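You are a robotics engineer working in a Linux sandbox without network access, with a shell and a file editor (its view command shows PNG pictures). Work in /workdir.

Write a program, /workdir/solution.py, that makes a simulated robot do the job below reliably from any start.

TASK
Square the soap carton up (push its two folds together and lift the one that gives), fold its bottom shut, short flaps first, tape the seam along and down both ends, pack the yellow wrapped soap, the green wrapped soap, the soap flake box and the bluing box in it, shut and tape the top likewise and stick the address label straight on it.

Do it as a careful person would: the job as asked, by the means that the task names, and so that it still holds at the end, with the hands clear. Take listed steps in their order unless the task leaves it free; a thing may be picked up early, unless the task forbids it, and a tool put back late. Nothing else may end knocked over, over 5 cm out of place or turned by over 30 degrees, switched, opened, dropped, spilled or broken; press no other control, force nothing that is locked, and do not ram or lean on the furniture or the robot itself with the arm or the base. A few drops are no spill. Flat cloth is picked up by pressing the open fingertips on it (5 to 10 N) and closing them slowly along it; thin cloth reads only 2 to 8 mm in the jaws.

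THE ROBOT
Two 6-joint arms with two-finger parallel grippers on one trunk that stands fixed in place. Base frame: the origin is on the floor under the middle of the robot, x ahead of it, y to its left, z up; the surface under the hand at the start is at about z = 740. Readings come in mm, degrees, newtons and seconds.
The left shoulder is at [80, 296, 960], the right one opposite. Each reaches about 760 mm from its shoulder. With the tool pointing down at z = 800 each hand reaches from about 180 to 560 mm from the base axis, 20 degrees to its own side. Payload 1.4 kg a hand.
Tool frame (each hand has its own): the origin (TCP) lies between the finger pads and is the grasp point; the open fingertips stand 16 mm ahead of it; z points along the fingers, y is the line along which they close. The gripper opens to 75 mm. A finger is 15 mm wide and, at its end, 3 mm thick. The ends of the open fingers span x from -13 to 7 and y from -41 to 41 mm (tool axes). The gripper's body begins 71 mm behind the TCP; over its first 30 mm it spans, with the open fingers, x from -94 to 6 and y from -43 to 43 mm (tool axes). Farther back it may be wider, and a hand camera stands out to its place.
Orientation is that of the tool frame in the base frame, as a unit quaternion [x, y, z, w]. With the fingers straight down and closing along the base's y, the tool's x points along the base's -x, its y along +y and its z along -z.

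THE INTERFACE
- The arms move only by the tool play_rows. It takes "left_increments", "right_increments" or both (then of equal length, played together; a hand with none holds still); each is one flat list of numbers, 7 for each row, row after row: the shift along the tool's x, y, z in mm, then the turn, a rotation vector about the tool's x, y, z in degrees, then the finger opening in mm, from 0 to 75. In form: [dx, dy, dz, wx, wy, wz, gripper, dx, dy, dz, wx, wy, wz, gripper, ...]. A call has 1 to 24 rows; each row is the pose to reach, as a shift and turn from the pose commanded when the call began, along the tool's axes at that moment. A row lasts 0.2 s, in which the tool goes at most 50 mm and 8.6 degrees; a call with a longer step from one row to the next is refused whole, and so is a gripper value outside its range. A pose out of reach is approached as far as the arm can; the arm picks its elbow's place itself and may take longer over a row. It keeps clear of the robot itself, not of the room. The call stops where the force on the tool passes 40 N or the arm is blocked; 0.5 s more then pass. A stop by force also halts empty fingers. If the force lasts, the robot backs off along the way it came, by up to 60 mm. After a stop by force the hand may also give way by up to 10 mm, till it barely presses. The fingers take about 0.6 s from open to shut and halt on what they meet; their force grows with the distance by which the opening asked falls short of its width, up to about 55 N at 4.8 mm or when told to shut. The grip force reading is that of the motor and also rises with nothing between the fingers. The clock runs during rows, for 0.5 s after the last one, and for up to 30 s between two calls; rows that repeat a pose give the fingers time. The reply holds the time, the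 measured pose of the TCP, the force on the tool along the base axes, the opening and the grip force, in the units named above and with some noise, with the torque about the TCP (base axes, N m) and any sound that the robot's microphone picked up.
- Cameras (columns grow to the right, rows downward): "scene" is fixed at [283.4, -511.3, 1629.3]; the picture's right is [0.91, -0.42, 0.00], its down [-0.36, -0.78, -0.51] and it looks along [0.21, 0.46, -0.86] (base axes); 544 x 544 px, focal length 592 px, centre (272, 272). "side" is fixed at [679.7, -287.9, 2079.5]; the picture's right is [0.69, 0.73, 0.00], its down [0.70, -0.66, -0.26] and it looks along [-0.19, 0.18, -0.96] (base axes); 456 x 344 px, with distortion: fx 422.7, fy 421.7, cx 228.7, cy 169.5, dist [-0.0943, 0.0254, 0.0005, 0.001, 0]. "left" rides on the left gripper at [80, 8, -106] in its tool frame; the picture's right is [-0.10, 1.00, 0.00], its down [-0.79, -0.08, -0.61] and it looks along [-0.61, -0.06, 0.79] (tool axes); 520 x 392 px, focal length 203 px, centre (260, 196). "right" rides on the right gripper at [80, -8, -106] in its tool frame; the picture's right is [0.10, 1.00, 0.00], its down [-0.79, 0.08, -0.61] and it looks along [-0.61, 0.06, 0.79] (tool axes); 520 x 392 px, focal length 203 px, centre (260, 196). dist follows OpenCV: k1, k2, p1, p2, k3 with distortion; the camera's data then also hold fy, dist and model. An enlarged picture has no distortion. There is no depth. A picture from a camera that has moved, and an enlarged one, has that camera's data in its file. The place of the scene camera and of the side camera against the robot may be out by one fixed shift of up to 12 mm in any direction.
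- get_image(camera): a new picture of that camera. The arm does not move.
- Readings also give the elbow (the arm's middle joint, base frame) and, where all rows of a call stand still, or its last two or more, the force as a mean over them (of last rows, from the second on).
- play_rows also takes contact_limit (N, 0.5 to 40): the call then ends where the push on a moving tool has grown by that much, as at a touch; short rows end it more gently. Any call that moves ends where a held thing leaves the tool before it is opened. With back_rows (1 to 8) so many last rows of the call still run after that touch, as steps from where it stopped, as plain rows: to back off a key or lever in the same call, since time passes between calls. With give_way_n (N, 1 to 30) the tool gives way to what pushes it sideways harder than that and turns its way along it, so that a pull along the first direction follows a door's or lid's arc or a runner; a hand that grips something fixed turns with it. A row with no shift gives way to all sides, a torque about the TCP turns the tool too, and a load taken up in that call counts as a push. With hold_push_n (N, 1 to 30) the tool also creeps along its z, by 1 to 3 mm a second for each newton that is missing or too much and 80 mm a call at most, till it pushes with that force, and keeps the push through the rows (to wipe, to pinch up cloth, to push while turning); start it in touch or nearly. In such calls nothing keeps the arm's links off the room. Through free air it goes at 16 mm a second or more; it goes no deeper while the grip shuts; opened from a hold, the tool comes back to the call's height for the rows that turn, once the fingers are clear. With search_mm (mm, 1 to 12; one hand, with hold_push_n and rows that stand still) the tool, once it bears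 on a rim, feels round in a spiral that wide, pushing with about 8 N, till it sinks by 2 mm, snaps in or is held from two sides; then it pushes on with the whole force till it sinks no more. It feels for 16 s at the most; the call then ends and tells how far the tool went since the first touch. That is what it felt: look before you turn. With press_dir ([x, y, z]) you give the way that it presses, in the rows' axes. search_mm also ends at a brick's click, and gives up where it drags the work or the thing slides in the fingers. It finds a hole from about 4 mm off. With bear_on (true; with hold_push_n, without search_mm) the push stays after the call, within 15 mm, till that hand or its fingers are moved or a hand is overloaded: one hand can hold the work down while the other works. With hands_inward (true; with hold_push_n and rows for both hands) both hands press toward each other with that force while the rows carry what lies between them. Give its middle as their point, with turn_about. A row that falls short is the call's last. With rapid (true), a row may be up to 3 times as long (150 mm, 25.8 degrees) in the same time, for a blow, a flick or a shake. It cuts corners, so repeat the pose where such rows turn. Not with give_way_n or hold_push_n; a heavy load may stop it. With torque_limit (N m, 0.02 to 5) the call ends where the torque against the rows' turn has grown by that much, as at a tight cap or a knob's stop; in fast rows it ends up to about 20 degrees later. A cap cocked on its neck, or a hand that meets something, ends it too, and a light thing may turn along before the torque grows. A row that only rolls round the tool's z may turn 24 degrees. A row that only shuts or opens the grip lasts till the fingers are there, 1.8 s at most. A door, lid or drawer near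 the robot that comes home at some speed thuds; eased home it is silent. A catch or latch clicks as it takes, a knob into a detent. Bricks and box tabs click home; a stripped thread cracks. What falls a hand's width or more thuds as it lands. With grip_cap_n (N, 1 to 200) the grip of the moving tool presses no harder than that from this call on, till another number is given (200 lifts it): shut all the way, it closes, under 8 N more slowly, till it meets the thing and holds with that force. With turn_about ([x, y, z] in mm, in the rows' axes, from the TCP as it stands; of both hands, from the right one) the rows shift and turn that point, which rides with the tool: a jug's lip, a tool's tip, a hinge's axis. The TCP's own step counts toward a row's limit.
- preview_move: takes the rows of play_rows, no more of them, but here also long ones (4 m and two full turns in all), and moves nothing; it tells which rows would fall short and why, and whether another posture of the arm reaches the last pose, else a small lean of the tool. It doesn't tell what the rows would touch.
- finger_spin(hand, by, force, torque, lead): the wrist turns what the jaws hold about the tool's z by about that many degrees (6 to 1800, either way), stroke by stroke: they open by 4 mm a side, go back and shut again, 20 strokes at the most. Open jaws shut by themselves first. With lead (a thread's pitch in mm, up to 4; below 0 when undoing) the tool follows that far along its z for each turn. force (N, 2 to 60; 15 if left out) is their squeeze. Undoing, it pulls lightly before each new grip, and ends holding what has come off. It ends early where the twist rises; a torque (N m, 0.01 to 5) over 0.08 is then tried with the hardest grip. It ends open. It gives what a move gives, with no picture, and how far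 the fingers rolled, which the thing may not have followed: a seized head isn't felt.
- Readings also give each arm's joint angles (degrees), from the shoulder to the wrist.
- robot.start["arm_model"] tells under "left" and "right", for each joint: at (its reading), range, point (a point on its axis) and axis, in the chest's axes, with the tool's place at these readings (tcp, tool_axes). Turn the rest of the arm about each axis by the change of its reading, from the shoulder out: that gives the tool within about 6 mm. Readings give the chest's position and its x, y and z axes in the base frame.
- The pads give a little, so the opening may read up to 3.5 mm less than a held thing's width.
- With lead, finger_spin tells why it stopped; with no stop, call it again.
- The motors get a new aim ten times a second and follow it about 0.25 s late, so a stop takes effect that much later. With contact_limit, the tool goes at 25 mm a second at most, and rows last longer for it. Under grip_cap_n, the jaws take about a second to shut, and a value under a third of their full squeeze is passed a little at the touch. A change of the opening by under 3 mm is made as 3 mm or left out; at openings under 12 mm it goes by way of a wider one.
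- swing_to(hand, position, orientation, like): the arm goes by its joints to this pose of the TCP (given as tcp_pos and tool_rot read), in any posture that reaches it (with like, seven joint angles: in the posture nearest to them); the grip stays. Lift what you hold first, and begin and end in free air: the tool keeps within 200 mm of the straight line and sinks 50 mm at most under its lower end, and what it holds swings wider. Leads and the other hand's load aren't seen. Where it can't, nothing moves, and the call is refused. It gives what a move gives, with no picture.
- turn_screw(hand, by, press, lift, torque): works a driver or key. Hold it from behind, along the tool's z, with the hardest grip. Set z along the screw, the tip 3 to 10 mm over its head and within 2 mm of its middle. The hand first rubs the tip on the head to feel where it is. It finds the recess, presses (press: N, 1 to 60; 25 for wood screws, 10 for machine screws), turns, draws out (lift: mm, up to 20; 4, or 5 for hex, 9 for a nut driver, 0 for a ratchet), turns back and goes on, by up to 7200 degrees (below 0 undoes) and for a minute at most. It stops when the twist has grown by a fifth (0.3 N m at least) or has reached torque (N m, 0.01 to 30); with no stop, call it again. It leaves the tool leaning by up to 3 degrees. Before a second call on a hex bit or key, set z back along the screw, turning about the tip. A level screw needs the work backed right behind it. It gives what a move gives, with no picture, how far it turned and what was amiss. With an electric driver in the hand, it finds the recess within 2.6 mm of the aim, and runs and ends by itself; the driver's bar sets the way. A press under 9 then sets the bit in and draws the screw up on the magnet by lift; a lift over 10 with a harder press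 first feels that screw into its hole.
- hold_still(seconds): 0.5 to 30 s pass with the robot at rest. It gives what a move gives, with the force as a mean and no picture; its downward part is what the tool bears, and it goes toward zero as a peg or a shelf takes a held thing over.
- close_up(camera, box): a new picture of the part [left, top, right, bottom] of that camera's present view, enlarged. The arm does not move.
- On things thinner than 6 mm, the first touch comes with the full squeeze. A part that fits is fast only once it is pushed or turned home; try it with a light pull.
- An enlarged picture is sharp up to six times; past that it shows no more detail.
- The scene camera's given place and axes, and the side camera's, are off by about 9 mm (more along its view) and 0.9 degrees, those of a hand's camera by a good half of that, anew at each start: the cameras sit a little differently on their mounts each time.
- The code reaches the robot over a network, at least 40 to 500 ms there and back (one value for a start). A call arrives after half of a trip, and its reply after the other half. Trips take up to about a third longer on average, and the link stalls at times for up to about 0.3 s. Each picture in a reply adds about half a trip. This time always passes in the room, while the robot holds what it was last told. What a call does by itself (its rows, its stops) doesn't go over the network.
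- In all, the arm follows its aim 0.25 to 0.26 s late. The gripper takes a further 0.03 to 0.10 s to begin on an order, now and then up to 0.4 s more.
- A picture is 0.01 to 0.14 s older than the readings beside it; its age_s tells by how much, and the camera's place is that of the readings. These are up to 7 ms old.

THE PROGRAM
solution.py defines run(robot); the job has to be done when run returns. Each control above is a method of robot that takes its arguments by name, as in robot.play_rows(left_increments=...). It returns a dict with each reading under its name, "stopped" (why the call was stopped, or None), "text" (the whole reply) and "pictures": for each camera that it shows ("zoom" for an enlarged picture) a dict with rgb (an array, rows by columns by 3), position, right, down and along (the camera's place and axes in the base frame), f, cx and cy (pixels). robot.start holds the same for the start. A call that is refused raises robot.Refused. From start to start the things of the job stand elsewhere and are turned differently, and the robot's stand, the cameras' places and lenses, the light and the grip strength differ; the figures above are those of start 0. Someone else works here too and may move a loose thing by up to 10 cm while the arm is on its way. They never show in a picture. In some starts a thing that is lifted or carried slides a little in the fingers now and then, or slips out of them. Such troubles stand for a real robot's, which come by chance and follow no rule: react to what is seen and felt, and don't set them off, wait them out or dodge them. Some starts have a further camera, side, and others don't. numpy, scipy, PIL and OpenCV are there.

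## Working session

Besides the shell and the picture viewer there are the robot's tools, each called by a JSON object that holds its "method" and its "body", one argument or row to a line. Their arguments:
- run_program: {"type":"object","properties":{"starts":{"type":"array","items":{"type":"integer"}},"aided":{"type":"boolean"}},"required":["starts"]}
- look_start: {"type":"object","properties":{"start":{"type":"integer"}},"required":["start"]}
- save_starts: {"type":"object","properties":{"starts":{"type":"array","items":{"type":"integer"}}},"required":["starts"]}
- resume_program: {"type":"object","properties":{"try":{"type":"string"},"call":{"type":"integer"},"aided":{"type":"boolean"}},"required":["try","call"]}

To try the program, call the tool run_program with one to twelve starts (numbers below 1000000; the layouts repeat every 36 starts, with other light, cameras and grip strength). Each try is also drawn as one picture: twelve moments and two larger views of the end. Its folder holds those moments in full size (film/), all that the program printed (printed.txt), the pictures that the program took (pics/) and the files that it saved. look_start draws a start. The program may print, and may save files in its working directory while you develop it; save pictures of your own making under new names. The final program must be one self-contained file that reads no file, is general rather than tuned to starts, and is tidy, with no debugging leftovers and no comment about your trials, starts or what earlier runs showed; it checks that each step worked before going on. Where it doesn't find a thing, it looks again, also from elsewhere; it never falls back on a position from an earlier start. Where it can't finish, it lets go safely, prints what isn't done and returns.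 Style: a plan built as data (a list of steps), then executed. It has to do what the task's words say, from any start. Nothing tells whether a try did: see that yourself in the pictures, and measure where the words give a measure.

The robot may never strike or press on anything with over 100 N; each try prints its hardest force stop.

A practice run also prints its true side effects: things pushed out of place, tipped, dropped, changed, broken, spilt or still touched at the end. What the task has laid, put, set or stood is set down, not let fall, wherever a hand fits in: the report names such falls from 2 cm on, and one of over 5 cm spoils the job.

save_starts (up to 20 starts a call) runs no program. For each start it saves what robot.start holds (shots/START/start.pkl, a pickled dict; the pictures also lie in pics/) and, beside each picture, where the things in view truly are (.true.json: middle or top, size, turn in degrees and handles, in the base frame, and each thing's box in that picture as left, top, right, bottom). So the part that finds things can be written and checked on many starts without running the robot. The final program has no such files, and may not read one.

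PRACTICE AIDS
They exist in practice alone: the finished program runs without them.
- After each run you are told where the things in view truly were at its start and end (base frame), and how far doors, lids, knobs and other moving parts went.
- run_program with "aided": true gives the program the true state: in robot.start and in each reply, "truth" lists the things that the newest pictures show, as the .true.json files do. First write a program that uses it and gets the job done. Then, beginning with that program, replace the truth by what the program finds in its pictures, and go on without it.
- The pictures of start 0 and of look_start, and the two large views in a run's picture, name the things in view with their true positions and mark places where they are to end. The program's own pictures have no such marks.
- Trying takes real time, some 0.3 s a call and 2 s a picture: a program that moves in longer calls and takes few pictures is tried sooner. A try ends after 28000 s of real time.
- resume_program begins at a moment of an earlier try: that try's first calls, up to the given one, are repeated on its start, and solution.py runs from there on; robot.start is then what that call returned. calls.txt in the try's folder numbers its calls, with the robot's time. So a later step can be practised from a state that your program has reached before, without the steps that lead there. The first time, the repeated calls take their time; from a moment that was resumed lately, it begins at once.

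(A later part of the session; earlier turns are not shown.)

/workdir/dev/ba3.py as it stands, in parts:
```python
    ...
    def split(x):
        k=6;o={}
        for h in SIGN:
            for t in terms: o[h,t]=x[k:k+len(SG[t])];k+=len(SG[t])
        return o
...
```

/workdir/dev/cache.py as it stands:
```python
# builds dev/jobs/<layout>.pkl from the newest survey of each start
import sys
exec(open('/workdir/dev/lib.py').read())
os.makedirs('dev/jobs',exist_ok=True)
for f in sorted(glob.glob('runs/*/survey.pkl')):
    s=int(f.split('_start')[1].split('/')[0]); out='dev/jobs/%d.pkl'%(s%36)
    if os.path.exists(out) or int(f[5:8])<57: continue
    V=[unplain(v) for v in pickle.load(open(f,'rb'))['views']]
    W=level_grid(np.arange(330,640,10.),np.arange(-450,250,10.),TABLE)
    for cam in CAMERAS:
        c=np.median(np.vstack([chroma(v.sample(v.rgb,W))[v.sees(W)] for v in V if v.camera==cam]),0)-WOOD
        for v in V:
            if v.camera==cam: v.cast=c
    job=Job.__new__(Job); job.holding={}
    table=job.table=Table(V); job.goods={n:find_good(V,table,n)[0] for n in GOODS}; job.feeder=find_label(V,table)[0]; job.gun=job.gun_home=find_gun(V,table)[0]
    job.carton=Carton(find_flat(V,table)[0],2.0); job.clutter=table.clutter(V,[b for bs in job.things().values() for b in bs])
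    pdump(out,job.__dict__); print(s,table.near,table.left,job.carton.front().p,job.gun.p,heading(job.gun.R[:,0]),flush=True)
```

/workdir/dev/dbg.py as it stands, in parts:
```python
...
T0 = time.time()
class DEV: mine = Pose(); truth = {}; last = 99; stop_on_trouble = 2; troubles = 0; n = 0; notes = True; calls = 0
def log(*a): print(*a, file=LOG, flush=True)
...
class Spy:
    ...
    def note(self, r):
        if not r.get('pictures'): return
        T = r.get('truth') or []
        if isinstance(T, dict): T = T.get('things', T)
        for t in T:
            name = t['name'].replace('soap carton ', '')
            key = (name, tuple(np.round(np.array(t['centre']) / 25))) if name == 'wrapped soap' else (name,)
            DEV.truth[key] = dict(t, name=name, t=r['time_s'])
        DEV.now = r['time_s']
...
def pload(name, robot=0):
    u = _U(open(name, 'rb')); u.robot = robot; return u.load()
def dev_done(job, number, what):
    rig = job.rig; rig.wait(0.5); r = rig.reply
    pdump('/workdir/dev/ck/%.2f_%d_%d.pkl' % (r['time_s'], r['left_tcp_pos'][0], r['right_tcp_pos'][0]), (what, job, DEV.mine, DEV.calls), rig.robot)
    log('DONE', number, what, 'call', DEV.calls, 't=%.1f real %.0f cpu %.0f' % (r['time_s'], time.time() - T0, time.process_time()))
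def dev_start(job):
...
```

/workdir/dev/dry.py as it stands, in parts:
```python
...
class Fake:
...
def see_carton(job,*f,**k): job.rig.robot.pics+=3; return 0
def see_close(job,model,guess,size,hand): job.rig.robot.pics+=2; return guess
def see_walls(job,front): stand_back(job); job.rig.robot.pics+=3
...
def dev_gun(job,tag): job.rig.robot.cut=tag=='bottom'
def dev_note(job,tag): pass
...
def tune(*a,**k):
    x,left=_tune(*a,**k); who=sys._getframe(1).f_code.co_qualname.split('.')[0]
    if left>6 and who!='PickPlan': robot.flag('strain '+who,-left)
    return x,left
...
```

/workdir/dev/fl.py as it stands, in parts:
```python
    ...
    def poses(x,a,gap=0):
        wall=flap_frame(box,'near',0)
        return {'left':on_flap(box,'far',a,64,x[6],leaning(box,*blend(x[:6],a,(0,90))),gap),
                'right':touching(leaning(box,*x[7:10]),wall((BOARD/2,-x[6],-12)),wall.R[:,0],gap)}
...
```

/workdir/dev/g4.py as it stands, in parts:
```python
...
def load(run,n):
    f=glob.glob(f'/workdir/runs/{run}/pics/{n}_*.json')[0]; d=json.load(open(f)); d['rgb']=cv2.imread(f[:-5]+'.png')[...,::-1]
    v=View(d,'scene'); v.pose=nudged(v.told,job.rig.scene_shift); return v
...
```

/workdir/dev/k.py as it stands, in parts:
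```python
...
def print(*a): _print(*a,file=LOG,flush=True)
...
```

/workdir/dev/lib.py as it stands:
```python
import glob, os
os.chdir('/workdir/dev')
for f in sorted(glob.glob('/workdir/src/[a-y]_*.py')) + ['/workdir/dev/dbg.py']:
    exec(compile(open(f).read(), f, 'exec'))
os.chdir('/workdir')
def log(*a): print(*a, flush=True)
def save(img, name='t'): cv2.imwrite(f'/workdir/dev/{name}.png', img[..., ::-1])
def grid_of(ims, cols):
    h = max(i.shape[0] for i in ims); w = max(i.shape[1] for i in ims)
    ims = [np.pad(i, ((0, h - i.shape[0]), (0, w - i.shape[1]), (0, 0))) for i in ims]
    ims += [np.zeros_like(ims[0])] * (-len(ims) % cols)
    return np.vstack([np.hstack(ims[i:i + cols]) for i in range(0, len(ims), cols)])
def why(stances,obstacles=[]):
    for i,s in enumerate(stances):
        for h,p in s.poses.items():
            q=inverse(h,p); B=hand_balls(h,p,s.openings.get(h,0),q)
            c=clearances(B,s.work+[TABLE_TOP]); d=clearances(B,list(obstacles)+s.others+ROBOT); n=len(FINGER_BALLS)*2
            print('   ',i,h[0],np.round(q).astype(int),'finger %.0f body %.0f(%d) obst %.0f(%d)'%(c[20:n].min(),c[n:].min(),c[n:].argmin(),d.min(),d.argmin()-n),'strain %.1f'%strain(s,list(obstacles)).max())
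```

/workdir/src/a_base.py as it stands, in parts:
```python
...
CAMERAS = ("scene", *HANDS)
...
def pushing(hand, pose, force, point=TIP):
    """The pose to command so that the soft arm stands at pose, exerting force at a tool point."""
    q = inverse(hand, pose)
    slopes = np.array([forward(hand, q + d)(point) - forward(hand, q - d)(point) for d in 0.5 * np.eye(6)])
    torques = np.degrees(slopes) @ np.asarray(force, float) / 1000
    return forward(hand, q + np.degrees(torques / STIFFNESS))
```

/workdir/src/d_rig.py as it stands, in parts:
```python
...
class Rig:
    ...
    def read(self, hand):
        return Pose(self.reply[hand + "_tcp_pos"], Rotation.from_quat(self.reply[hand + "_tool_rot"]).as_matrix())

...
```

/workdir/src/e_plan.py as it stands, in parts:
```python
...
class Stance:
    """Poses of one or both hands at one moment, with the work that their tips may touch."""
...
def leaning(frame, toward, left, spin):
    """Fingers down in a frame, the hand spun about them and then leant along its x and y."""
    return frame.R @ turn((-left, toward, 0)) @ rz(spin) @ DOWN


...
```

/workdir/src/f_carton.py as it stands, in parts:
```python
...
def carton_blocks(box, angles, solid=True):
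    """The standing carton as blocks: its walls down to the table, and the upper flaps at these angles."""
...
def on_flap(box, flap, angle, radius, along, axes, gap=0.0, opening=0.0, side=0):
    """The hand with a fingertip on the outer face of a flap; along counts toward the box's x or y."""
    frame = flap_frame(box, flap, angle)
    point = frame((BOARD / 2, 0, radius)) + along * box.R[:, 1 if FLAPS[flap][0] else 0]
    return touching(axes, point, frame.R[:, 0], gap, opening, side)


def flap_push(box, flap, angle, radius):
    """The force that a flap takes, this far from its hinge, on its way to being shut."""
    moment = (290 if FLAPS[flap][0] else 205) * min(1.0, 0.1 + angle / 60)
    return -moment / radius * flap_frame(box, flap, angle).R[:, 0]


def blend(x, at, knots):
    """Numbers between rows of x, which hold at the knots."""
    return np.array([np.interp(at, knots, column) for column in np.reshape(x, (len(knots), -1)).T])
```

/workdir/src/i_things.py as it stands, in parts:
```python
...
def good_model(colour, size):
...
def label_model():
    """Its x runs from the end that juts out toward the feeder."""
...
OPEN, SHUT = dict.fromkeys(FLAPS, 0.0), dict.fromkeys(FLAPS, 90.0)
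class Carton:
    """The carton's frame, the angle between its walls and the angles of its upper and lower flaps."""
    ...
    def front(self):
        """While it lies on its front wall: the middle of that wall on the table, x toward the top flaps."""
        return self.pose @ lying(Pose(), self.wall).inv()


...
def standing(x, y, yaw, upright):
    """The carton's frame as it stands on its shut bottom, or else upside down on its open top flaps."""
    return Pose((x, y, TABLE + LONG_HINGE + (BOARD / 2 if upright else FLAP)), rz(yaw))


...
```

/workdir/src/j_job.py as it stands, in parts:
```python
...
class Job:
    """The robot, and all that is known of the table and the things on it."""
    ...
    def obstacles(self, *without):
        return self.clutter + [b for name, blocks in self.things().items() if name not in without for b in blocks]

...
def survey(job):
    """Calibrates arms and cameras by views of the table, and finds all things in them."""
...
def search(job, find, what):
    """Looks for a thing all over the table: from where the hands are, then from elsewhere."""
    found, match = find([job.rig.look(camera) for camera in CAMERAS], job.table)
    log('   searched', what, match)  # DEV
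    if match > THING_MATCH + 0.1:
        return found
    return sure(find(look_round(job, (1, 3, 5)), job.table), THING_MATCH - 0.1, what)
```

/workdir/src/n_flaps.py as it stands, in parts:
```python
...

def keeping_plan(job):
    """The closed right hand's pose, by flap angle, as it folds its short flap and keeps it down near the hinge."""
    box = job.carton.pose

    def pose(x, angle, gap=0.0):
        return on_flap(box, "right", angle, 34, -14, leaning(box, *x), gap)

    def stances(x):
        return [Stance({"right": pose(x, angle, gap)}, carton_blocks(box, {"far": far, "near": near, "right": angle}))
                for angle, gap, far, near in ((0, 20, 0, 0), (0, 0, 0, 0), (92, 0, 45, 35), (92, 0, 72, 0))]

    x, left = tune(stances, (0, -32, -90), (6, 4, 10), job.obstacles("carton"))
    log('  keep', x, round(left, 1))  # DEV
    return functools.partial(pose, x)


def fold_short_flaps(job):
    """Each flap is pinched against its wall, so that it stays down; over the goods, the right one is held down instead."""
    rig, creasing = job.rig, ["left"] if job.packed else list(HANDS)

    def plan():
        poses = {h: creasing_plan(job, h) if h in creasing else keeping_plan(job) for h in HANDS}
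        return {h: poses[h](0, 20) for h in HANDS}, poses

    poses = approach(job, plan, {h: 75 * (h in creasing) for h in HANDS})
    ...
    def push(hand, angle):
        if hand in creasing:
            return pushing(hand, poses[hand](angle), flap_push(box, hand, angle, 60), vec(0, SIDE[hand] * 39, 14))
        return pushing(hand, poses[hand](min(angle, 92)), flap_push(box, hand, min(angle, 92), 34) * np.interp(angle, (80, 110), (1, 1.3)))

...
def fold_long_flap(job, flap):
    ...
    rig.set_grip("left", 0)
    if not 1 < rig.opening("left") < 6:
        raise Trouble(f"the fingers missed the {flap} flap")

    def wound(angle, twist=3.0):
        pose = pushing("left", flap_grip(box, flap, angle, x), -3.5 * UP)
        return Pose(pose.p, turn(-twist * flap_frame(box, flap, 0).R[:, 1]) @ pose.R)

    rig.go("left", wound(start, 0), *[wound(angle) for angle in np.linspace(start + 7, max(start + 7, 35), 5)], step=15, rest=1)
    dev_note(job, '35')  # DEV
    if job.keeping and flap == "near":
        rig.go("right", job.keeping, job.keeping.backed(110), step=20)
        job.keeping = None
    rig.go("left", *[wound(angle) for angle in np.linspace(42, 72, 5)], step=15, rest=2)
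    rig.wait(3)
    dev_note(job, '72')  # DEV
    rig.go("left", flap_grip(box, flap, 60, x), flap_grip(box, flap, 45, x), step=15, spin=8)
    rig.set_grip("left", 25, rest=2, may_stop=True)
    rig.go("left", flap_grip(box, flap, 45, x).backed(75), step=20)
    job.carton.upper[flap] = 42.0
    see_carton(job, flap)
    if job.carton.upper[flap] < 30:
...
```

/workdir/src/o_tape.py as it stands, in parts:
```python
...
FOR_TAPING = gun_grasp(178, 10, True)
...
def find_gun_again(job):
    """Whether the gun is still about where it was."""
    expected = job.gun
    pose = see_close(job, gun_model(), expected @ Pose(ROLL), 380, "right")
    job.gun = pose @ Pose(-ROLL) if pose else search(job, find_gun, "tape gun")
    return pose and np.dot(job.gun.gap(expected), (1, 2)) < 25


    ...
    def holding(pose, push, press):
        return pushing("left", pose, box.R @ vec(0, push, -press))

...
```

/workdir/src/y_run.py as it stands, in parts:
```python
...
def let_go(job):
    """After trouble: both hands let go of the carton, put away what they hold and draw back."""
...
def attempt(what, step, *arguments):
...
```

```bash
cd /workdir && python3 - <<'E'
p='src/n_flaps.py'; s=open(p).read()
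a=s.index('def keeping_plan'); b=s.index('def fold_short_flaps')
s=s[:a]+'''def keeping_radius(angle):
    return np.interp(angle, (50, 92), (58, 25))


def keeping_plan(job):
    """The closed right hand's pose, by flap angle, as it folds its short flap and keeps it down near the hinge."""
    box = job.carton.pose

    def pose(x, angle, gap=0.0):
        return on_flap(box, "right", angle, keeping_radius(angle), x[6], leaning(box, *blend(x[:6], angle, (0, 92))), gap)

    def stances(x):
        return [Stance({"right": pose(x, angle, gap)}, carton_blocks(box, {"far": far, "near": near, "right": angle}))
                for angle, gap, far, near in ((0, 20, 0, 0), (0, 0, 0, 0), (92, 0, 43, 30), (92, 0, 72, 0))]

    x, left = tune(stances, (-10, -12, -90, 0, -22, -90, -14), (12, 4, 10, 10, 4, 10, 8), job.obstacles("carton"))
    log('  keep', x, round(left, 1))  # DEV
    return functools.partial(pose, x)


'''+s[b:]
s=s.replace('''        return pushing(hand, poses[hand](min(angle, 92)), flap_push(box, hand, min(angle, 92), 34) * np.interp(angle, (80, 110), (1, 1.3)))''',
'''        firmly, angle = np.interp(angle, (80, 110), (1, 1.25)), min(angle, 92)
        return pushing(hand, poses[hand](angle), firmly * flap_push(box, hand, angle, keeping_radius(angle)))''')
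s=s.replace("max(start + 7, 35), 5)","max(start + 7, 32), 5)").replace("np.linspace(42, 72, 5)","np.linspace(40, 72, 5)")
open(p,'w').write(s)
E
cat > dev/t1.py <<'E'
exec(open('/workdir/dev/lib.py').read())
job=pload('dev/dry31.pkl'); job.goods={}; job.clutter=[]; job.feeder=None; job.gun=None
for w in ((420,-175,35),(440,-175,35),(400,-175,35),(420,-205,35),(420,-145,35),(420,-175,28)):
  job.carton=Carton(standing(*w,True),lower=SHUT); box=job.carton.pose; print(w)
  pose=keeping_plan(job)
  if w==(420,-175,35): why([Stance({"right": pose(angle, gap)}, carton_blocks(box, {"far": far, "near": near, "right": angle})) for angle, gap, far, near in ((0, 20, 0, 0), (0, 0, 0, 0), (92, 0, 43, 30), (92, 0, 72, 0))])
E
python3 dev/t1.py
```

```text
(420, -175, 35)
  keep [-11.3 -12.  -90.1  -8.3 -26.1 -76.9  -8.4] 1.0
    0 r [-11  48  57  76  74  44] finger 28 body 56(9) obst 157(32) strain 0.2
    1 r [-9 43 65 72 74 46] finger 9 body 44(9) obst 158(32) strain 0.0
    2 r [-8 55 61 76 65 32] finger 10 body 11(9) obst 160(32) strain 1.0
    3 r [-8 55 61 76 65 32] finger 6 body 30(9) obst 160(32) strain 0.2
(440, -175, 35)
  keep [-14.4 -11.6 -90.3 -12.1 -25.9 -75.4  -5.8] 1.0
(400, -175, 35)
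  keep [-10.  -12.  -90.   -4.5 -25.9 -77.3 -10.8] 0.9
(420, -205, 35)
  keep [-13.3 -11.6 -90.2 -10.7 -25.6 -75.2  -6.6] 1.0
(420, -145, 35)
  keep [-10.  -12.  -90.   -6.3 -26.2 -77.6  -9.9] 0.9
(420, -175, 28)
  keep [-10.  -12.  -90.   -2.5 -26.5 -79.5 -13. ] 0.9
```

```bash
cd /workdir && echo "DEV.stop_on_trouble = 2" > dev/opt.py && ./mk dev/opt.py
```

```text
19:02:09
```

{"method": "run_program", "body": {
  "starts": [0,1,2,3],
  "aided": true
}}

```text
start 0: the program crashed; ended at 3 s after 2 calls; force stops 0; side effects: none; picture: runs/058_start0/film.png
truly, at the start (base frame, mm): soap carton middle [400.0, -65.0, 742.0], turned -90.0 degrees; wrapped soap middle [345.0, 318.0, 759.0], turned -5.0 degrees; soap carton inside top [355.0, -65.0, 828.0], turned -90.0 degrees; wrapped soap middle [252.0, 228.0, 759.0], turned -19.0 degrees; soap flake box middle [425.0, 140.0, 759.0], turned 0.0 degrees; bluing box middle [449.0, 272.0, 756.0], turned -96.0 degrees; address label middle [545.0, 195.0, 815.0], turned -90.0 degrees; soap carton left bottom flap middle [310.0, -30.0, 749.0], turned to 0.0 degrees (shut 90.0, open 0.0); soap carton front bottom flap middle [306.0, -65.0, 742.0], turned to 0.0 degrees (shut 90.0, open 0.0); soap carton left wall middle [400.0, -30.0, 749.0], turned to 2.0 degrees (shut 90.0, open 0.0); soap carton left top flap middle [490.0, -30.0, 749.0], turned to 0.0 degrees (shut 90.0, open 0.0); soap carton back bottom flap middle [306.0, -235.0, 752.0], turned to 0.0 degrees (shut 90.0, open 0.0); soap carton front top flap middle [494.0, -65.0, 742.0], turned to 0.0 degrees (shut 90.0, open 0.0); soap carton back wall middle [400.0, -235.0, 752.0], turned to 178.0 degrees (shut 90.0, open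 0.0); soap carton right bottom flap middle [310.0, -270.0, 745.0], turned to -0.0 degrees (shut 90.0, open 0.0); label feeder middle [571.0, 195.0, 777.0], turned -90.0 degrees
truly, at the end (base frame, mm): soap carton middle [400.0, -65.0, 742.0], turned -90.0 degrees; wrapped soap middle [345.0, 318.0, 759.0], turned -5.0 degrees; soap carton inside top [355.0, -65.0, 828.0], turned -90.0 degrees; wrapped soap middle [252.0, 228.0, 759.0], turned -19.0 degrees; soap flake box middle [425.0, 140.0, 759.0], turned 0.0 degrees; bluing box middle [449.0, 272.0, 756.0], turned -96.0 degrees; address label middle [545.0, 195.0, 815.0], turned -90.0 degrees; soap carton back bottom flap middle [306.0, -235.0, 752.0], turned to 0.0 degrees (shut 90.0, open 0.0); soap carton right bottom flap middle [310.0, -270.0, 745.0], turned to -0.0 degrees (shut 90.0, open 0.0); soap carton back wall middle [400.0, -235.0, 752.0], turned to 178.0 degrees (shut 90.0, open 0.0); soap carton right wall middle [400.0, -270.0, 745.0], turned to 2.0 degrees (shut 90.0, open 0.0); soap carton back top flap middle [494.0, -235.0, 752.0], turned to 0.0 degrees (shut 90.0, open 0.0); soap carton front bottom flap middle [306.0, -65.0, 742.0], turned to 0.0 degrees (shut 90.0, open 0.0); red tape gun middle [409.0, -486.0, 769.0], turned 10.0 degrees; label feeder middle [571.0, 195.0, 777.0], turned -90.0 degrees; soap carton left bottom flap middle [310.0, -30.0, 749.0], turned to 0.0 degrees (shut 90.0, open 0.0)
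truly, parts that move: soap carton left bottom flap turns from 90 (shut) to 0 (open) degrees: 0 at the start, 0 to 0 on the way, 0 at the end; soap carton front bottom flap turns from 90 (shut) to 0 (open) degrees: 0 at the start, 0 to 0 on the way, 0 at the end; soap carton left wall turns from 90 (shut) to 0 (open) degrees: 2 at the start, 2 to 2 on the way, 2 at the end; soap carton left top flap turns from 90 (shut) to 0 (open) degrees: 0 at the start, 0 to 0 on the way, 0 at the end; soap carton back bottom flap turns from 90 (shut) to 0 (open) degrees: 0 at the start, 0 to 0 on the way, 0 at the end; soap carton front top flap turns from 90 (shut) to 0 (open) degrees: 0 at the start, 0 to 0 on the way, 0 at the end; soap carton back wall turns from 90 (shut) to 0 (open) degrees: 178 at the start, 178 to 178 on the way, 178 at the end; soap carton right bottom flap turns from 90 (shut) to 0 (open) degrees: -0 at the start, -0 to -0 on the way, -0 at the end
Traceback (most recent call last):
  File "solution.py", line 2568, in run
    try: _run(robot)
         ~~~~^^^^^^^
  File "solution.py", line 2404, in run
    if attempt(what, step, job, *arguments):
       ~~~~~~~^^^^^^^^^^^^^^^^^^^^^^^^^^^^^
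  File "solution.py", line 2390, in attempt
    step(*arguments)
    ~~~~^^^^^^^^^^^^
  File "solution.py", line 1318, in survey
    views = look_round(job)
  File "solution.py", line 1304, in look_round
    views += [job.rig.look(camera) for camera in (CAMERAS if k == 1 else HANDS)]
              ~~~~~~~~~~~~^^^^^^^^
  File "solution.py", line 545, in look
    picture = self.robot.get_image(camera=camera)["pictures"][camera]
              ~~~~~~~~~~~~~~~~~~~~^^^^^^^^^^^^^^^
  File "solution.py", line 2442, in call
    r = getattr(self._robot, name)(**k); self.note(r); DEV.calls += 1
                                         ~~~~~~~~~^^^
  File "solution.py", line 2438, in note
    DEV.truth[key] = dict(t, name=name, t=r['time_s'])
                                          ~^^^^^^^^^^
KeyError: 'time_s'

start 1: the program crashed; ended at 3 s after 2 calls; force stops 0; side effects: none; picture: runs/058_start1/film.png
truly, at the start (base frame, mm): soap carton middle [448.0, -150.0, 742.0], turned -84.0 degrees; wrapped soap middle [374.0, 199.0, 759.0], turned -93.0 degrees; soap carton inside top [404.0, -155.0, 828.0], turned -84.0 degrees; wrapped soap middle [598.0, 207.0, 759.0], turned 152.0 degrees; soap flake box middle [429.0, 49.0, 759.0], turned -112.0 degrees; bluing box middle [529.0, 54.0, 756.0], turned 117.0 degrees; address label middle [630.0, 73.0, 815.0], turned -95.0 degrees; soap carton left bottom flap middle [355.0, -125.0, 749.0], turned to 0.0 degrees (shut 90.0, open 0.0); soap carton front bottom flap middle [355.0, -160.0, 742.0], turned to 0.0 degrees (shut 90.0, open 0.0); soap carton left wall middle [445.0, -115.0, 749.0], turned to 2.0 degrees (shut 90.0, open 0.0); soap carton back bottom flap middle [374.0, -329.0, 752.0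], turned to 0.0 degrees (shut 90.0, open 0.0); soap carton left top flap middle [534.0, -105.0, 749.0], turned to 0.0 degrees (shut 90.0, open 0.0); soap carton right bottom flap middle [381.0, -363.0, 745.0], turned to -0.0 degrees (shut 90.0, open 0.0); label feeder middle [655.0, 71.0, 777.0], turned -95.0 degrees; soap carton front top flap middle [542.0, -140.0, 742.0], turned to 0.0 degrees (shut 90.0, open 0.0); soap carton back wall middle [467.0, -319.0, 752.0], turned to 178.0 degrees (shut 90.0, open 0.0)
truly, at the end (base frame, mm): soap carton middle [448.0, -150.0, 742.0], turned -84.0 degrees; wrapped soap middle [374.0, 199.0, 759.0], turned -93.0 degrees; soap carton inside top [404.0, -155.0, 828.0], turned -84.0 degrees; wrapped soap middle [598.0, 207.0, 759.0], turned 152.0 degrees; soap flake box middle [429.0, 49.0, 759.0], turned -112.0 degrees; bluing box middle [529.0, 54.0, 756.0], turned 117.0 degrees; address label middle [630.0, 73.0, 815.0], turned -95.0 degrees; soap carton back bottom flap middle [374.0, -329.0, 752.0], turned to 0.0 degrees (shut 90.0, open 0.0); soap carton right bottom flap middle [381.0, -363.0, 745.0], turned to -0.0 degrees (shut 90.0, open 0.0); soap carton front bottom flap middle [355.0, -160.0, 742.0], turned to 0.0 degrees (shut 90.0, open 0.0); soap carton back wall middle [467.0, -319.0, 752.0], turned to 178.0 degrees (shut 90.0, open 0.0); soap carton left bottom flap middle [355.0, -125.0, 749.0], turned to 0.0 degrees (shut 90.0, open 0.0); soap carton right wall middle [471.0, -354.0, 745.0], turned to 2.0 degrees (shut 90.0, open 0.0); soap carton left wall middle [445.0, -115.0, 749.0], turned to 2.0 degrees (shut 90.0, open 0.0); soap carton back top flap middle [560.0, -308.0, 752.0], turned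 to 0.0 degrees (shut 90.0, open 0.0); soap carton right top flap middle [560.0, -344.0, 745.0], turned to -0.0 degrees (shut 90.0, open 0.0)
truly, parts that move: soap carton left bottom flap turns from 90 (shut) to 0 (open) degrees: 0 at the start, 0 to 0 on the way, 0 at the end; soap carton front bottom flap turns from 90 (shut) to 0 (open) degrees: 0 at the start, 0 to 0 on the way, 0 at the end; soap carton left wall turns from 90 (shut) to 0 (open) degrees: 2 at the start, 2 to 2 on the way, 2 at the end; soap carton back bottom flap turns from 90 (shut) to 0 (open) degrees: 0 at the start, 0 to 0 on the way, 0 at the end; soap carton left top flap turns from 90 (shut) to 0 (open) degrees: 0 at the start, 0 to 0 on the way, 0 at the end; soap carton right bottom flap turns from 90 (shut) to 0 (open) degrees: -0 at the start, -0 to -0 on the way, -0 at the end; soap carton front top flap turns from 90 (shut) to 0 (open) degrees: 0 at the start, 0 to 0 on the way, 0 at the end; soap carton back wall turns from 90 (shut) to 0 (open) degrees: 178 at the start, 178 to 178 on the way, 178 at the end
Traceback (most recent call last):
  File "solution.py", line 2568, in run
    try: _run(robot)
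         ~~~~^^^^^^^
  File "solution.py", line 2404, in run
    if attempt(what, step, job, *arguments):
       ~~~~~~~^^^^^^^^^^^^^^^^^^^^^^^^^^^^^
  File "solution.py", line 2390, in attempt
    step(*arguments)
    ~~~~^^^^^^^^^^^^
  File "solution.py", line 1318, in survey
    views = look_round(job)
  File "solution.py", line 1304, in look_round
    views += [job.rig.look(camera) for camera in (CAMERAS if k == 1 else HANDS)]
              ~~~~~~~~~~~~^^^^^^^^
  File "solution.py", line 545, in look
    picture = self.robot.get_image(camera=camera)["pictures"][camera]
              ~~~~~~~~~~~~~~~~~~~~^^^^^^^^^^^^^^^
  File "solution.py", line 2442, in call
    r = getattr(self._robot, name)(**k); self.note(r); DEV.calls += 1
                                         ~~~~~~~~~^^^
  File "solution.py", line 2438, in note
    DEV.truth[key] = dict(t, name=name, t=r['time_s'])
                                          ~^^^^^^^^^^
KeyError: 'time_s'

start 2: the program crashed; ended at 3 s after 2 calls; force stops 0; side effects: none; picture: runs/058_start2/film.png
truly, at the start (base frame, mm): wrapped soap middle [510.0, 161.0, 759.0], turned -49.0 degrees; soap carton inside top [452.0, -219.0, 828.0], turned -84.0 degrees; wrapped soap middle [328.0, -54.0, 759.0], turned -176.0 degrees; soap flake box middle [351.0, 194.0, 759.0], turned 128.0 degrees; bluing box middle [352.0, 73.0, 756.0], turned -64.0 degrees; address label middle [633.0, 57.0, 815.0], turned -89.0 degrees; soap carton left bottom flap middle [403.0, -189.0, 749.0], turned to 0.0 degrees (shut 90.0, open 0.0); soap carton front bottom flap middle [403.0, -224.0, 742.0], turned to 0.0 degrees (shut 90.0, open 0.0); soap carton left wall middle [493.0, -179.0, 749.0], turned to 2.0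 degrees (shut 90.0, open 0.0); soap carton back bottom flap middle [421.0, -393.0, 752.0], turned to 0.0 degrees (shut 90.0, open 0.0); soap carton left top flap middle [582.0, -170.0, 749.0], turned to 0.0 degrees (shut 90.0, open 0.0); soap carton front top flap middle [590.0, -205.0, 742.0], turned to 0.0 degrees (shut 90.0, open 0.0); soap carton back wall middle [514.0, -383.0, 752.0], turned to 178.0 degrees (shut 90.0, open 0.0); soap carton right bottom flap middle [428.0, -427.0, 745.0], turned to -0.0 degrees (shut 90.0, open 0.0); soap carton right wall middle [517.0, -418.0, 745.0], turned to 2.0 degrees (shut 90.0, open 0.0); soap carton back top flap middle [607.0, -374.0, 752.0], turned to -0.0 degrees (shut 90.0, open 0.0)
truly, at the end (base frame, mm): soap carton middle [496.0, -214.0, 742.0], turned -84.0 degrees; wrapped soap middle [510.0, 161.0, 759.0], turned -49.0 degrees; soap carton inside top [452.0, -219.0, 828.0], turned -84.0 degrees; wrapped soap middle [328.0, -54.0, 759.0], turned -176.0 degrees; soap flake box middle [351.0, 194.0, 759.0], turned 128.0 degrees; bluing box middle [352.0, 73.0, 756.0], turned -64.0 degrees; address label middle [633.0, 57.0, 815.0], turned -89.0 degrees; soap carton front bottom flap middle [403.0, -224.0, 742.0], turned to 0.0 degrees (shut 90.0, open 0.0); soap carton left bottom flap middle [403.0, -189.0, 749.0], turned to 0.0 degrees (shut 90.0, open 0.0); soap carton back bottom flap middle [421.0, -393.0, 752.0], turned to 0.0 degrees (shut 90.0, open 0.0); soap carton left wall middle [493.0, -179.0, 749.0], turned to 2.0 degrees (shut 90.0, open 0.0); soap carton right bottom flap middle [428.0, -427.0, 745.0], turned to -0.0 degrees (shut 90.0, open 0.0); soap carton back wall middle [514.0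, -383.0, 752.0], turned to 178.0 degrees (shut 90.0, open 0.0); soap carton right wall middle [517.0, -418.0, 745.0], turned to 2.0 degrees (shut 90.0, open 0.0); soap carton left top flap middle [582.0, -170.0, 749.0], turned to 0.0 degrees (shut 90.0, open 0.0); soap carton front top flap middle [590.0, -205.0, 742.0], turned to 0.0 degrees (shut 90.0, open 0.0)
truly, parts that move: soap carton left bottom flap turns from 90 (shut) to 0 (open) degrees: 0 at the start, 0 to 0 on the way, 0 at the end; soap carton front bottom flap turns from 90 (shut) to 0 (open) degrees: 0 at the start, 0 to 0 on the way, 0 at the end; soap carton left wall turns from 90 (shut) to 0 (open) degrees: 2 at the start, 2 to 2 on the way, 2 at the end; soap carton back bottom flap turns from 90 (shut) to 0 (open) degrees: 0 at the start, 0 to 0 on the way, 0 at the end; soap carton left top flap turns from 90 (shut) to 0 (open) degrees: 0 at the start, 0 to 0 on the way, 0 at the end; soap carton front top flap turns from 90 (shut) to 0 (open) degrees: 0 at the start, 0 to 0 on the way, 0 at the end; soap carton back wall turns from 90 (shut) to 0 (open) degrees: 178 at the start, 178 to 178 on the way, 178 at the end; soap carton right bottom flap turns from 90 (shut) to 0 (open) degrees: -0 at the start, -0 to -0 on the way, -0 at the end
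Traceback (most recent call last):
  File "solution.py", line 2568, in run
    try: _run(robot)
         ~~~~^^^^^^^
  File "solution.py", line 2404, in run
    if attempt(what, step, job, *arguments):
       ~~~~~~~^^^^^^^^^^^^^^^^^^^^^^^^^^^^^
  File "solution.py", line 2390, in attempt
    step(*arguments)
    ~~~~^^^^^^^^^^^^
  File "solution.py", line 1318, in survey
    views = look_round(job)
  File "solution.py", line 1304, in look_round
    views += [job.rig.look(camera) for camera in (CAMERAS if k == 1 else HANDS)]
              ~~~~~~~~~~~~^^^^^^^^
  File "solution.py", line 545, in look
    picture = self.robot.get_image(camera=camera)["pictures"][camera]
              ~~~~~~~~~~~~~~~~~~~~^^^^^^^^^^^^^^^
  File "solution.py", line 2442, in call
    r = getattr(self._robot, name)(**k); self.note(r); DEV.calls += 1
                                         ~~~~~~~~~^^^
  File "solution.py", line 2438, in note
    DEV.truth[key] = dict(t, name=name, t=r['time_s'])
                                          ~^^^^^^^^^^
KeyError: 'time_s'

start 3: the program crashed; ended at 3 s after 2 calls; force stops 0; side effects: none; picture: runs/058_start3/film.png
truly, at the start (base frame, mm): soap carton middle [426.0, -214.0, 742.0], turned -92.0 degrees; wrapped soap middle [344.0, -10.0, 759.0], turned -73.0 degrees; soap carton inside top [381.0, -213.0, 828.0], turned -92.0 degrees; wrapped soap middle [346.0, 176.0, 759.0], turned -72.0 degrees; soap flake box middle [468.0, -20.0, 759.0], turned 24.0 degrees; bluing box middle [458.0, 89.0, 756.0], turned 156.0 degrees; address label middle [589.0, 108.0, 815.0], turned -104.0 degrees; soap carton left bottom flap middle [337.0, -176.0, 749.0], turned to 0.0 degrees (shut 90.0, open 0.0); soap carton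 front bottom flap middle [332.0, -211.0, 742.0], turned to 0.0 degrees (shut 90.0, open 0.0); soap carton left wall middle [427.0, -179.0, 749.0], turned to 2.0 degrees (shut 90.0, open 0.0); soap carton back bottom flap middle [327.0, -381.0, 752.0], turned to 0.0 degrees (shut 90.0, open 0.0); soap carton back wall middle [420.0, -384.0, 752.0], turned to 178.0 degrees (shut 90.0, open 0.0); soap carton left top flap middle [517.0, -182.0, 749.0], turned to 0.0 degrees (shut 90.0, open 0.0); soap carton front top flap middle [520.0, -217.0, 742.0], turned to 0.0 degrees (shut 90.0, open 0.0); soap carton right bottom flap middle [329.0, -416.0, 745.0], turned to -0.0 degrees (shut 90.0, open 0.0); soap carton right wall middle [419.0, -419.0, 745.0], turned to 2.0 degrees (shut 90.0, open 0.0)
truly, at the end (base frame, mm): soap carton middle [426.0, -214.0, 742.0], turned -92.0 degrees; wrapped soap middle [344.0, -10.0, 759.0], turned -73.0 degrees; soap carton inside top [381.0, -213.0, 828.0], turned -92.0 degrees; wrapped soap middle [346.0, 176.0, 759.0], turned -72.0 degrees; soap flake box middle [468.0, -20.0, 759.0], turned 24.0 degrees; bluing box middle [458.0, 89.0, 756.0], turned 156.0 degrees; address label middle [589.0, 108.0, 815.0], turned -104.0 degrees; soap carton front bottom flap middle [332.0, -211.0, 742.0], turned to 0.0 degrees (shut 90.0, open 0.0); soap carton left bottom flap middle [337.0, -176.0, 749.0], turned to 0.0 degrees (shut 90.0, open 0.0); soap carton back bottom flap middle [327.0, -381.0, 752.0], turned to 0.0 degrees (shut 90.0, open 0.0); soap carton left wall middle [427.0, -179.0, 749.0], turned to 2.0 degrees (shut 90.0, open 0.0); soap carton back wall middle [420.0, -384.0, 752.0], turned to 178.0 degrees (shut 90.0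, open 0.0); soap carton right bottom flap middle [329.0, -416.0, 745.0], turned to -0.0 degrees (shut 90.0, open 0.0); soap carton right wall middle [419.0, -419.0, 745.0], turned to 2.0 degrees (shut 90.0, open 0.0); soap carton front top flap middle [520.0, -217.0, 742.0], turned to 0.0 degrees (shut 90.0, open 0.0); soap carton left top flap middle [517.0, -182.0, 749.0], turned to 0.0 degrees (shut 90.0, open 0.0)
truly, parts that move: soap carton left bottom flap turns from 90 (shut) to 0 (open) degrees: 0 at the start, 0 to 0 on the way, 0 at the end; soap carton front bottom flap turns from 90 (shut) to 0 (open) degrees: 0 at the start, 0 to 0 on the way, 0 at the end; soap carton left wall turns from 90 (shut) to 0 (open) degrees: 2 at the start, 2 to 2 on the way, 2 at the end; soap carton back bottom flap turns from 90 (shut) to 0 (open) degrees: 0 at the start, 0 to 0 on the way, 0 at the end; soap carton back wall turns from 90 (shut) to 0 (open) degrees: 178 at the start, 178 to 178 on the way, 178 at the end; soap carton left top flap turns from 90 (shut) to 0 (open) degrees: 0 at the start, 0 to 0 on the way, 0 at the end; soap carton front top flap turns from 90 (shut) to 0 (open) degrees: 0 at the start, 0 to 0 on the way, 0 at the end; soap carton right bottom flap turns from 90 (shut) to 0 (open) degrees: -0 at the start, -0 to -0 on the way, -0 at the end
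Traceback (most recent call last):
  File "solution.py", line 2568, in run
    try: _run(robot)
         ~~~~^^^^^^^
  File "solution.py", line 2404, in run
    if attempt(what, step, job, *arguments):
       ~~~~~~~^^^^^^^^^^^^^^^^^^^^^^^^^^^^^
  File "solution.py", line 2390, in attempt
    step(*arguments)
    ~~~~^^^^^^^^^^^^
  File "solution.py", line 1318, in survey
    views = look_round(job)
  File "solution.py", line 1304, in look_round
    views += [job.rig.look(camera) for camera in (CAMERAS if k == 1 else HANDS)]
              ~~~~~~~~~~~~^^^^^^^^
  File "solution.py", line 545, in look
    picture = self.robot.get_image(camera=camera)["pictures"][camera]
              ~~~~~~~~~~~~~~~~~~~~^^^^^^^^^^^^^^^
  File "solution.py", line 2442, in call
    r = getattr(self._robot, name)(**k); self.note(r); DEV.calls += 1
                                         ~~~~~~~~~^^^
  File "solution.py", line 2438, in note
    DEV.truth[key] = dict(t, name=name, t=r['time_s'])
                                          ~^^^^^^^^^^
KeyError: 'time_s'
```

```bash
cd /workdir && python3 - <<'E'
p='dev/dbg.py'; s=open(p).read()
s=s.replace("""        if not r.get('pictures'): return
""","""        DEV.now = r.get('time_s', DEV.now)
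        if not r.get('pictures'): return
""").replace("t=r['time_s'])\n        DEV.now = r['time_s']","t=DEV.now)").replace("class DEV: mine","class DEV: now = 0; mine")
open(p,'w').write(s)
E
cat > dev/smoke.py <<'E'
# runs the real vision calls and dev hooks against a kinematic robot that replays survey pictures
src=open('/workdir/dev/dry.py').read().split("def survey_stub")[0]
exec(src); V=1; DEV.notes=True
D=pickle.load(open('runs/057_start31/survey.pkl','rb')); Q={c:[v for v in D['views'] if v['camera']==c] for c in CAMERAS}; cnt=dict.fromkeys(CAMERAS,0)
TR=[t for L in [D['start']]+D['truth'] for t in ((L.get('things') if isinstance(L,dict) else L) or [])]
def pic(c):
    v=Q[c][cnt[c]%len(Q[c])]; cnt[c]+=1; p,R=v['told']
    return dict(rgb=v['rgb'],f=v['f'],cx=v['centre'][0],cy=v['centre'][1],position=p,right=R[:,0],down=R[:,1],along=R[:,2])
Fake.get_image=lambda s,camera: dict(pictures={camera:pic(camera)},truth=TR,text='')
def close_up(s,camera,box):
    p=pic(camera); l,t,r,b=box; h,w=p['rgb'].shape[:2]; assert 0<=l<r<=w and 0<=t<b<=h,box; k=w/(r-l)
    p.update(rgb=cv2.resize(p['rgb'][t:b,l:r],None,fx=k,fy=k),f=p['f']*k,cx=(p['cx']-l)*k,cy=(p['cy']-t)*k); return dict(pictures={'zoom':p},truth=TR,text='')
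Fake.close_up=close_up
os.makedirs('/tmp/smoke',exist_ok=True); os.chdir('/tmp/smoke')
robot=Fake(); robot.what=''; robot.start['pictures']={'scene':pic('scene')}; job=robot.job=Job(robot); job,first=dev_start(job)
survey(job); dev_done(job,0,'find the things')
print(see_carton(job,'far')); g=job.goods['bluing box']; print(see_close(job,good_model('blue',g.size),g.pose,110,'left').p); print(find_gun_again(job)); print(see_close(job,label_model(),job.feeder,180,'left').p)
dev_note(job,'x'); job.holding['right']=('gun',FOR_TAPING); dev_gun(job,'mid'); job.holding={}
see_walls(job,job.carton.front()); print(job.carton.wall); print(search(job,find_label,'label').p); print(attempt('x',check_label,job)); let_go(job)
E
export OMP_NUM_THREADS=1 OPENBLAS_NUM_THREADS=1; time python3 dev/smoke.py 2>&1 | cut -c1-230; rm dev/ck/*
```

```text
calibrated {'left': 1085, 'right': 1234, 'scene': 111} 0.20286699243898132
  table 247.5 307.5 carton [ 483.1 -199.5  740. ] -6.5 gun [ 639.7 -651.6  769. ] 26 label [630.2  60.2 815. ] {'yello': [312.0, -117.0], 'green': [337.0, 44.0], 'soap ': [490.0, 39.0], 'bluin': [478.0, 155.0]}
  frame [ 0.5 -0.9  0. ] 0.34 resid [1.  1.5 1.  0.9 0.5 0.9 2.2]
DONE 0 find the things call 20 t=21.9 real 34 cpu 36
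  v0021_carton m=0.28 slr [ 473.5 -284.7  746.5] -6.5 moved 1 0.0 {'far': np.float64(1.0)} err [-1.2 -2.5 -0.6] 0.1 TRUE [ 474.7 -282.2  747.1] yaw -6.6 top [ 99 -11   0] walls 2.0 {}
0.75
  v0021_thing m=0.37 sl [479.2 157.5 756. ] moved 2 0.0 bluing box err [1.6 2.6 0. ] -1.1 tilt 0
Traceback (most recent call last):
  File "/workdir/dev/smoke.py", line 17, in <module>
    print(see_carton(job,'far')); g=job.goods['bluing box']; print(see_close(job,good_model('blue',g.size),g.pose,110,'left').p); print(find_gun_again(job)); print(see_close(job,label_model(),job.feeder,180,'left').p)
                                                                   ^^^^^^^^^^^^^^^^^^^^^^^^^^^^^^^^^^^^^^^^^^^^^^^^^^^^^^^^^^^^
AttributeError: 'NoneType' object has no attribute 'p'
real	0m36.887s
user	0m36.024s
sys	0m2.396s
```

```bash
cd /workdir && sed -i "s/110,'left').p)/110,'left'))/; s/180,'left').p)/180,'left'))/" dev/smoke.py; export OMP_NUM_THREADS=1 OPENBLAS_NUM_THREADS=1; time python3 dev/smoke.py 2>&1 | cut -c1-200 | tail -n +7; rm dev/ck/*; ./mk dev/opt.py
```

```text
  v0021_thing m=0.37 sl [479.2 157.5 756. ] moved 2 0.0 bluing box err [1.6 2.6 0. ] -1.1 tilt 0
None
  v0021_thing m=0.10 sr [ 508.8 -629.5  769. ] moved 19 6.0 red tape gun err [-7.  13.5  0. ] 4.5 tilt 0
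   searched tape gun 0.17219857883878087
Traceback (most recent call last):
  File "/workdir/dev/smoke.py", line 17, in <module>
    print(see_carton(job,'far')); g=job.goods['bluing box']; print(see_close(job,good_model('blue',g.size),g.pose,110,'left')); print(find_gun_again(job)); print(see_close(job,label_model(),job.feeder
                                                                                                                                      ~~~~~~~~~~~~~~^^^^^
  File "/workdir/src/o_tape.py", line 29, in find_gun_again
    job.gun = pose @ Pose(-ROLL) if pose else search(job, find_gun, "tape gun")
                                              ~~~~~~^^^^^^^^^^^^^^^^^^^^^^^^^^^
  File "/workdir/src/j_job.py", line 169, in search
    return sure(find(look_round(job, (1, 3, 5)), job.table), THING_MATCH - 0.1, what)
  File "/workdir/src/j_job.py", line 71, in sure
    raise Trouble(f"the {what} is not to be seen")
Trouble: the tape gun is not to be seen
19:04:58
real	0m38.943s
user	0m39.493s
sys	0m2.599s
```

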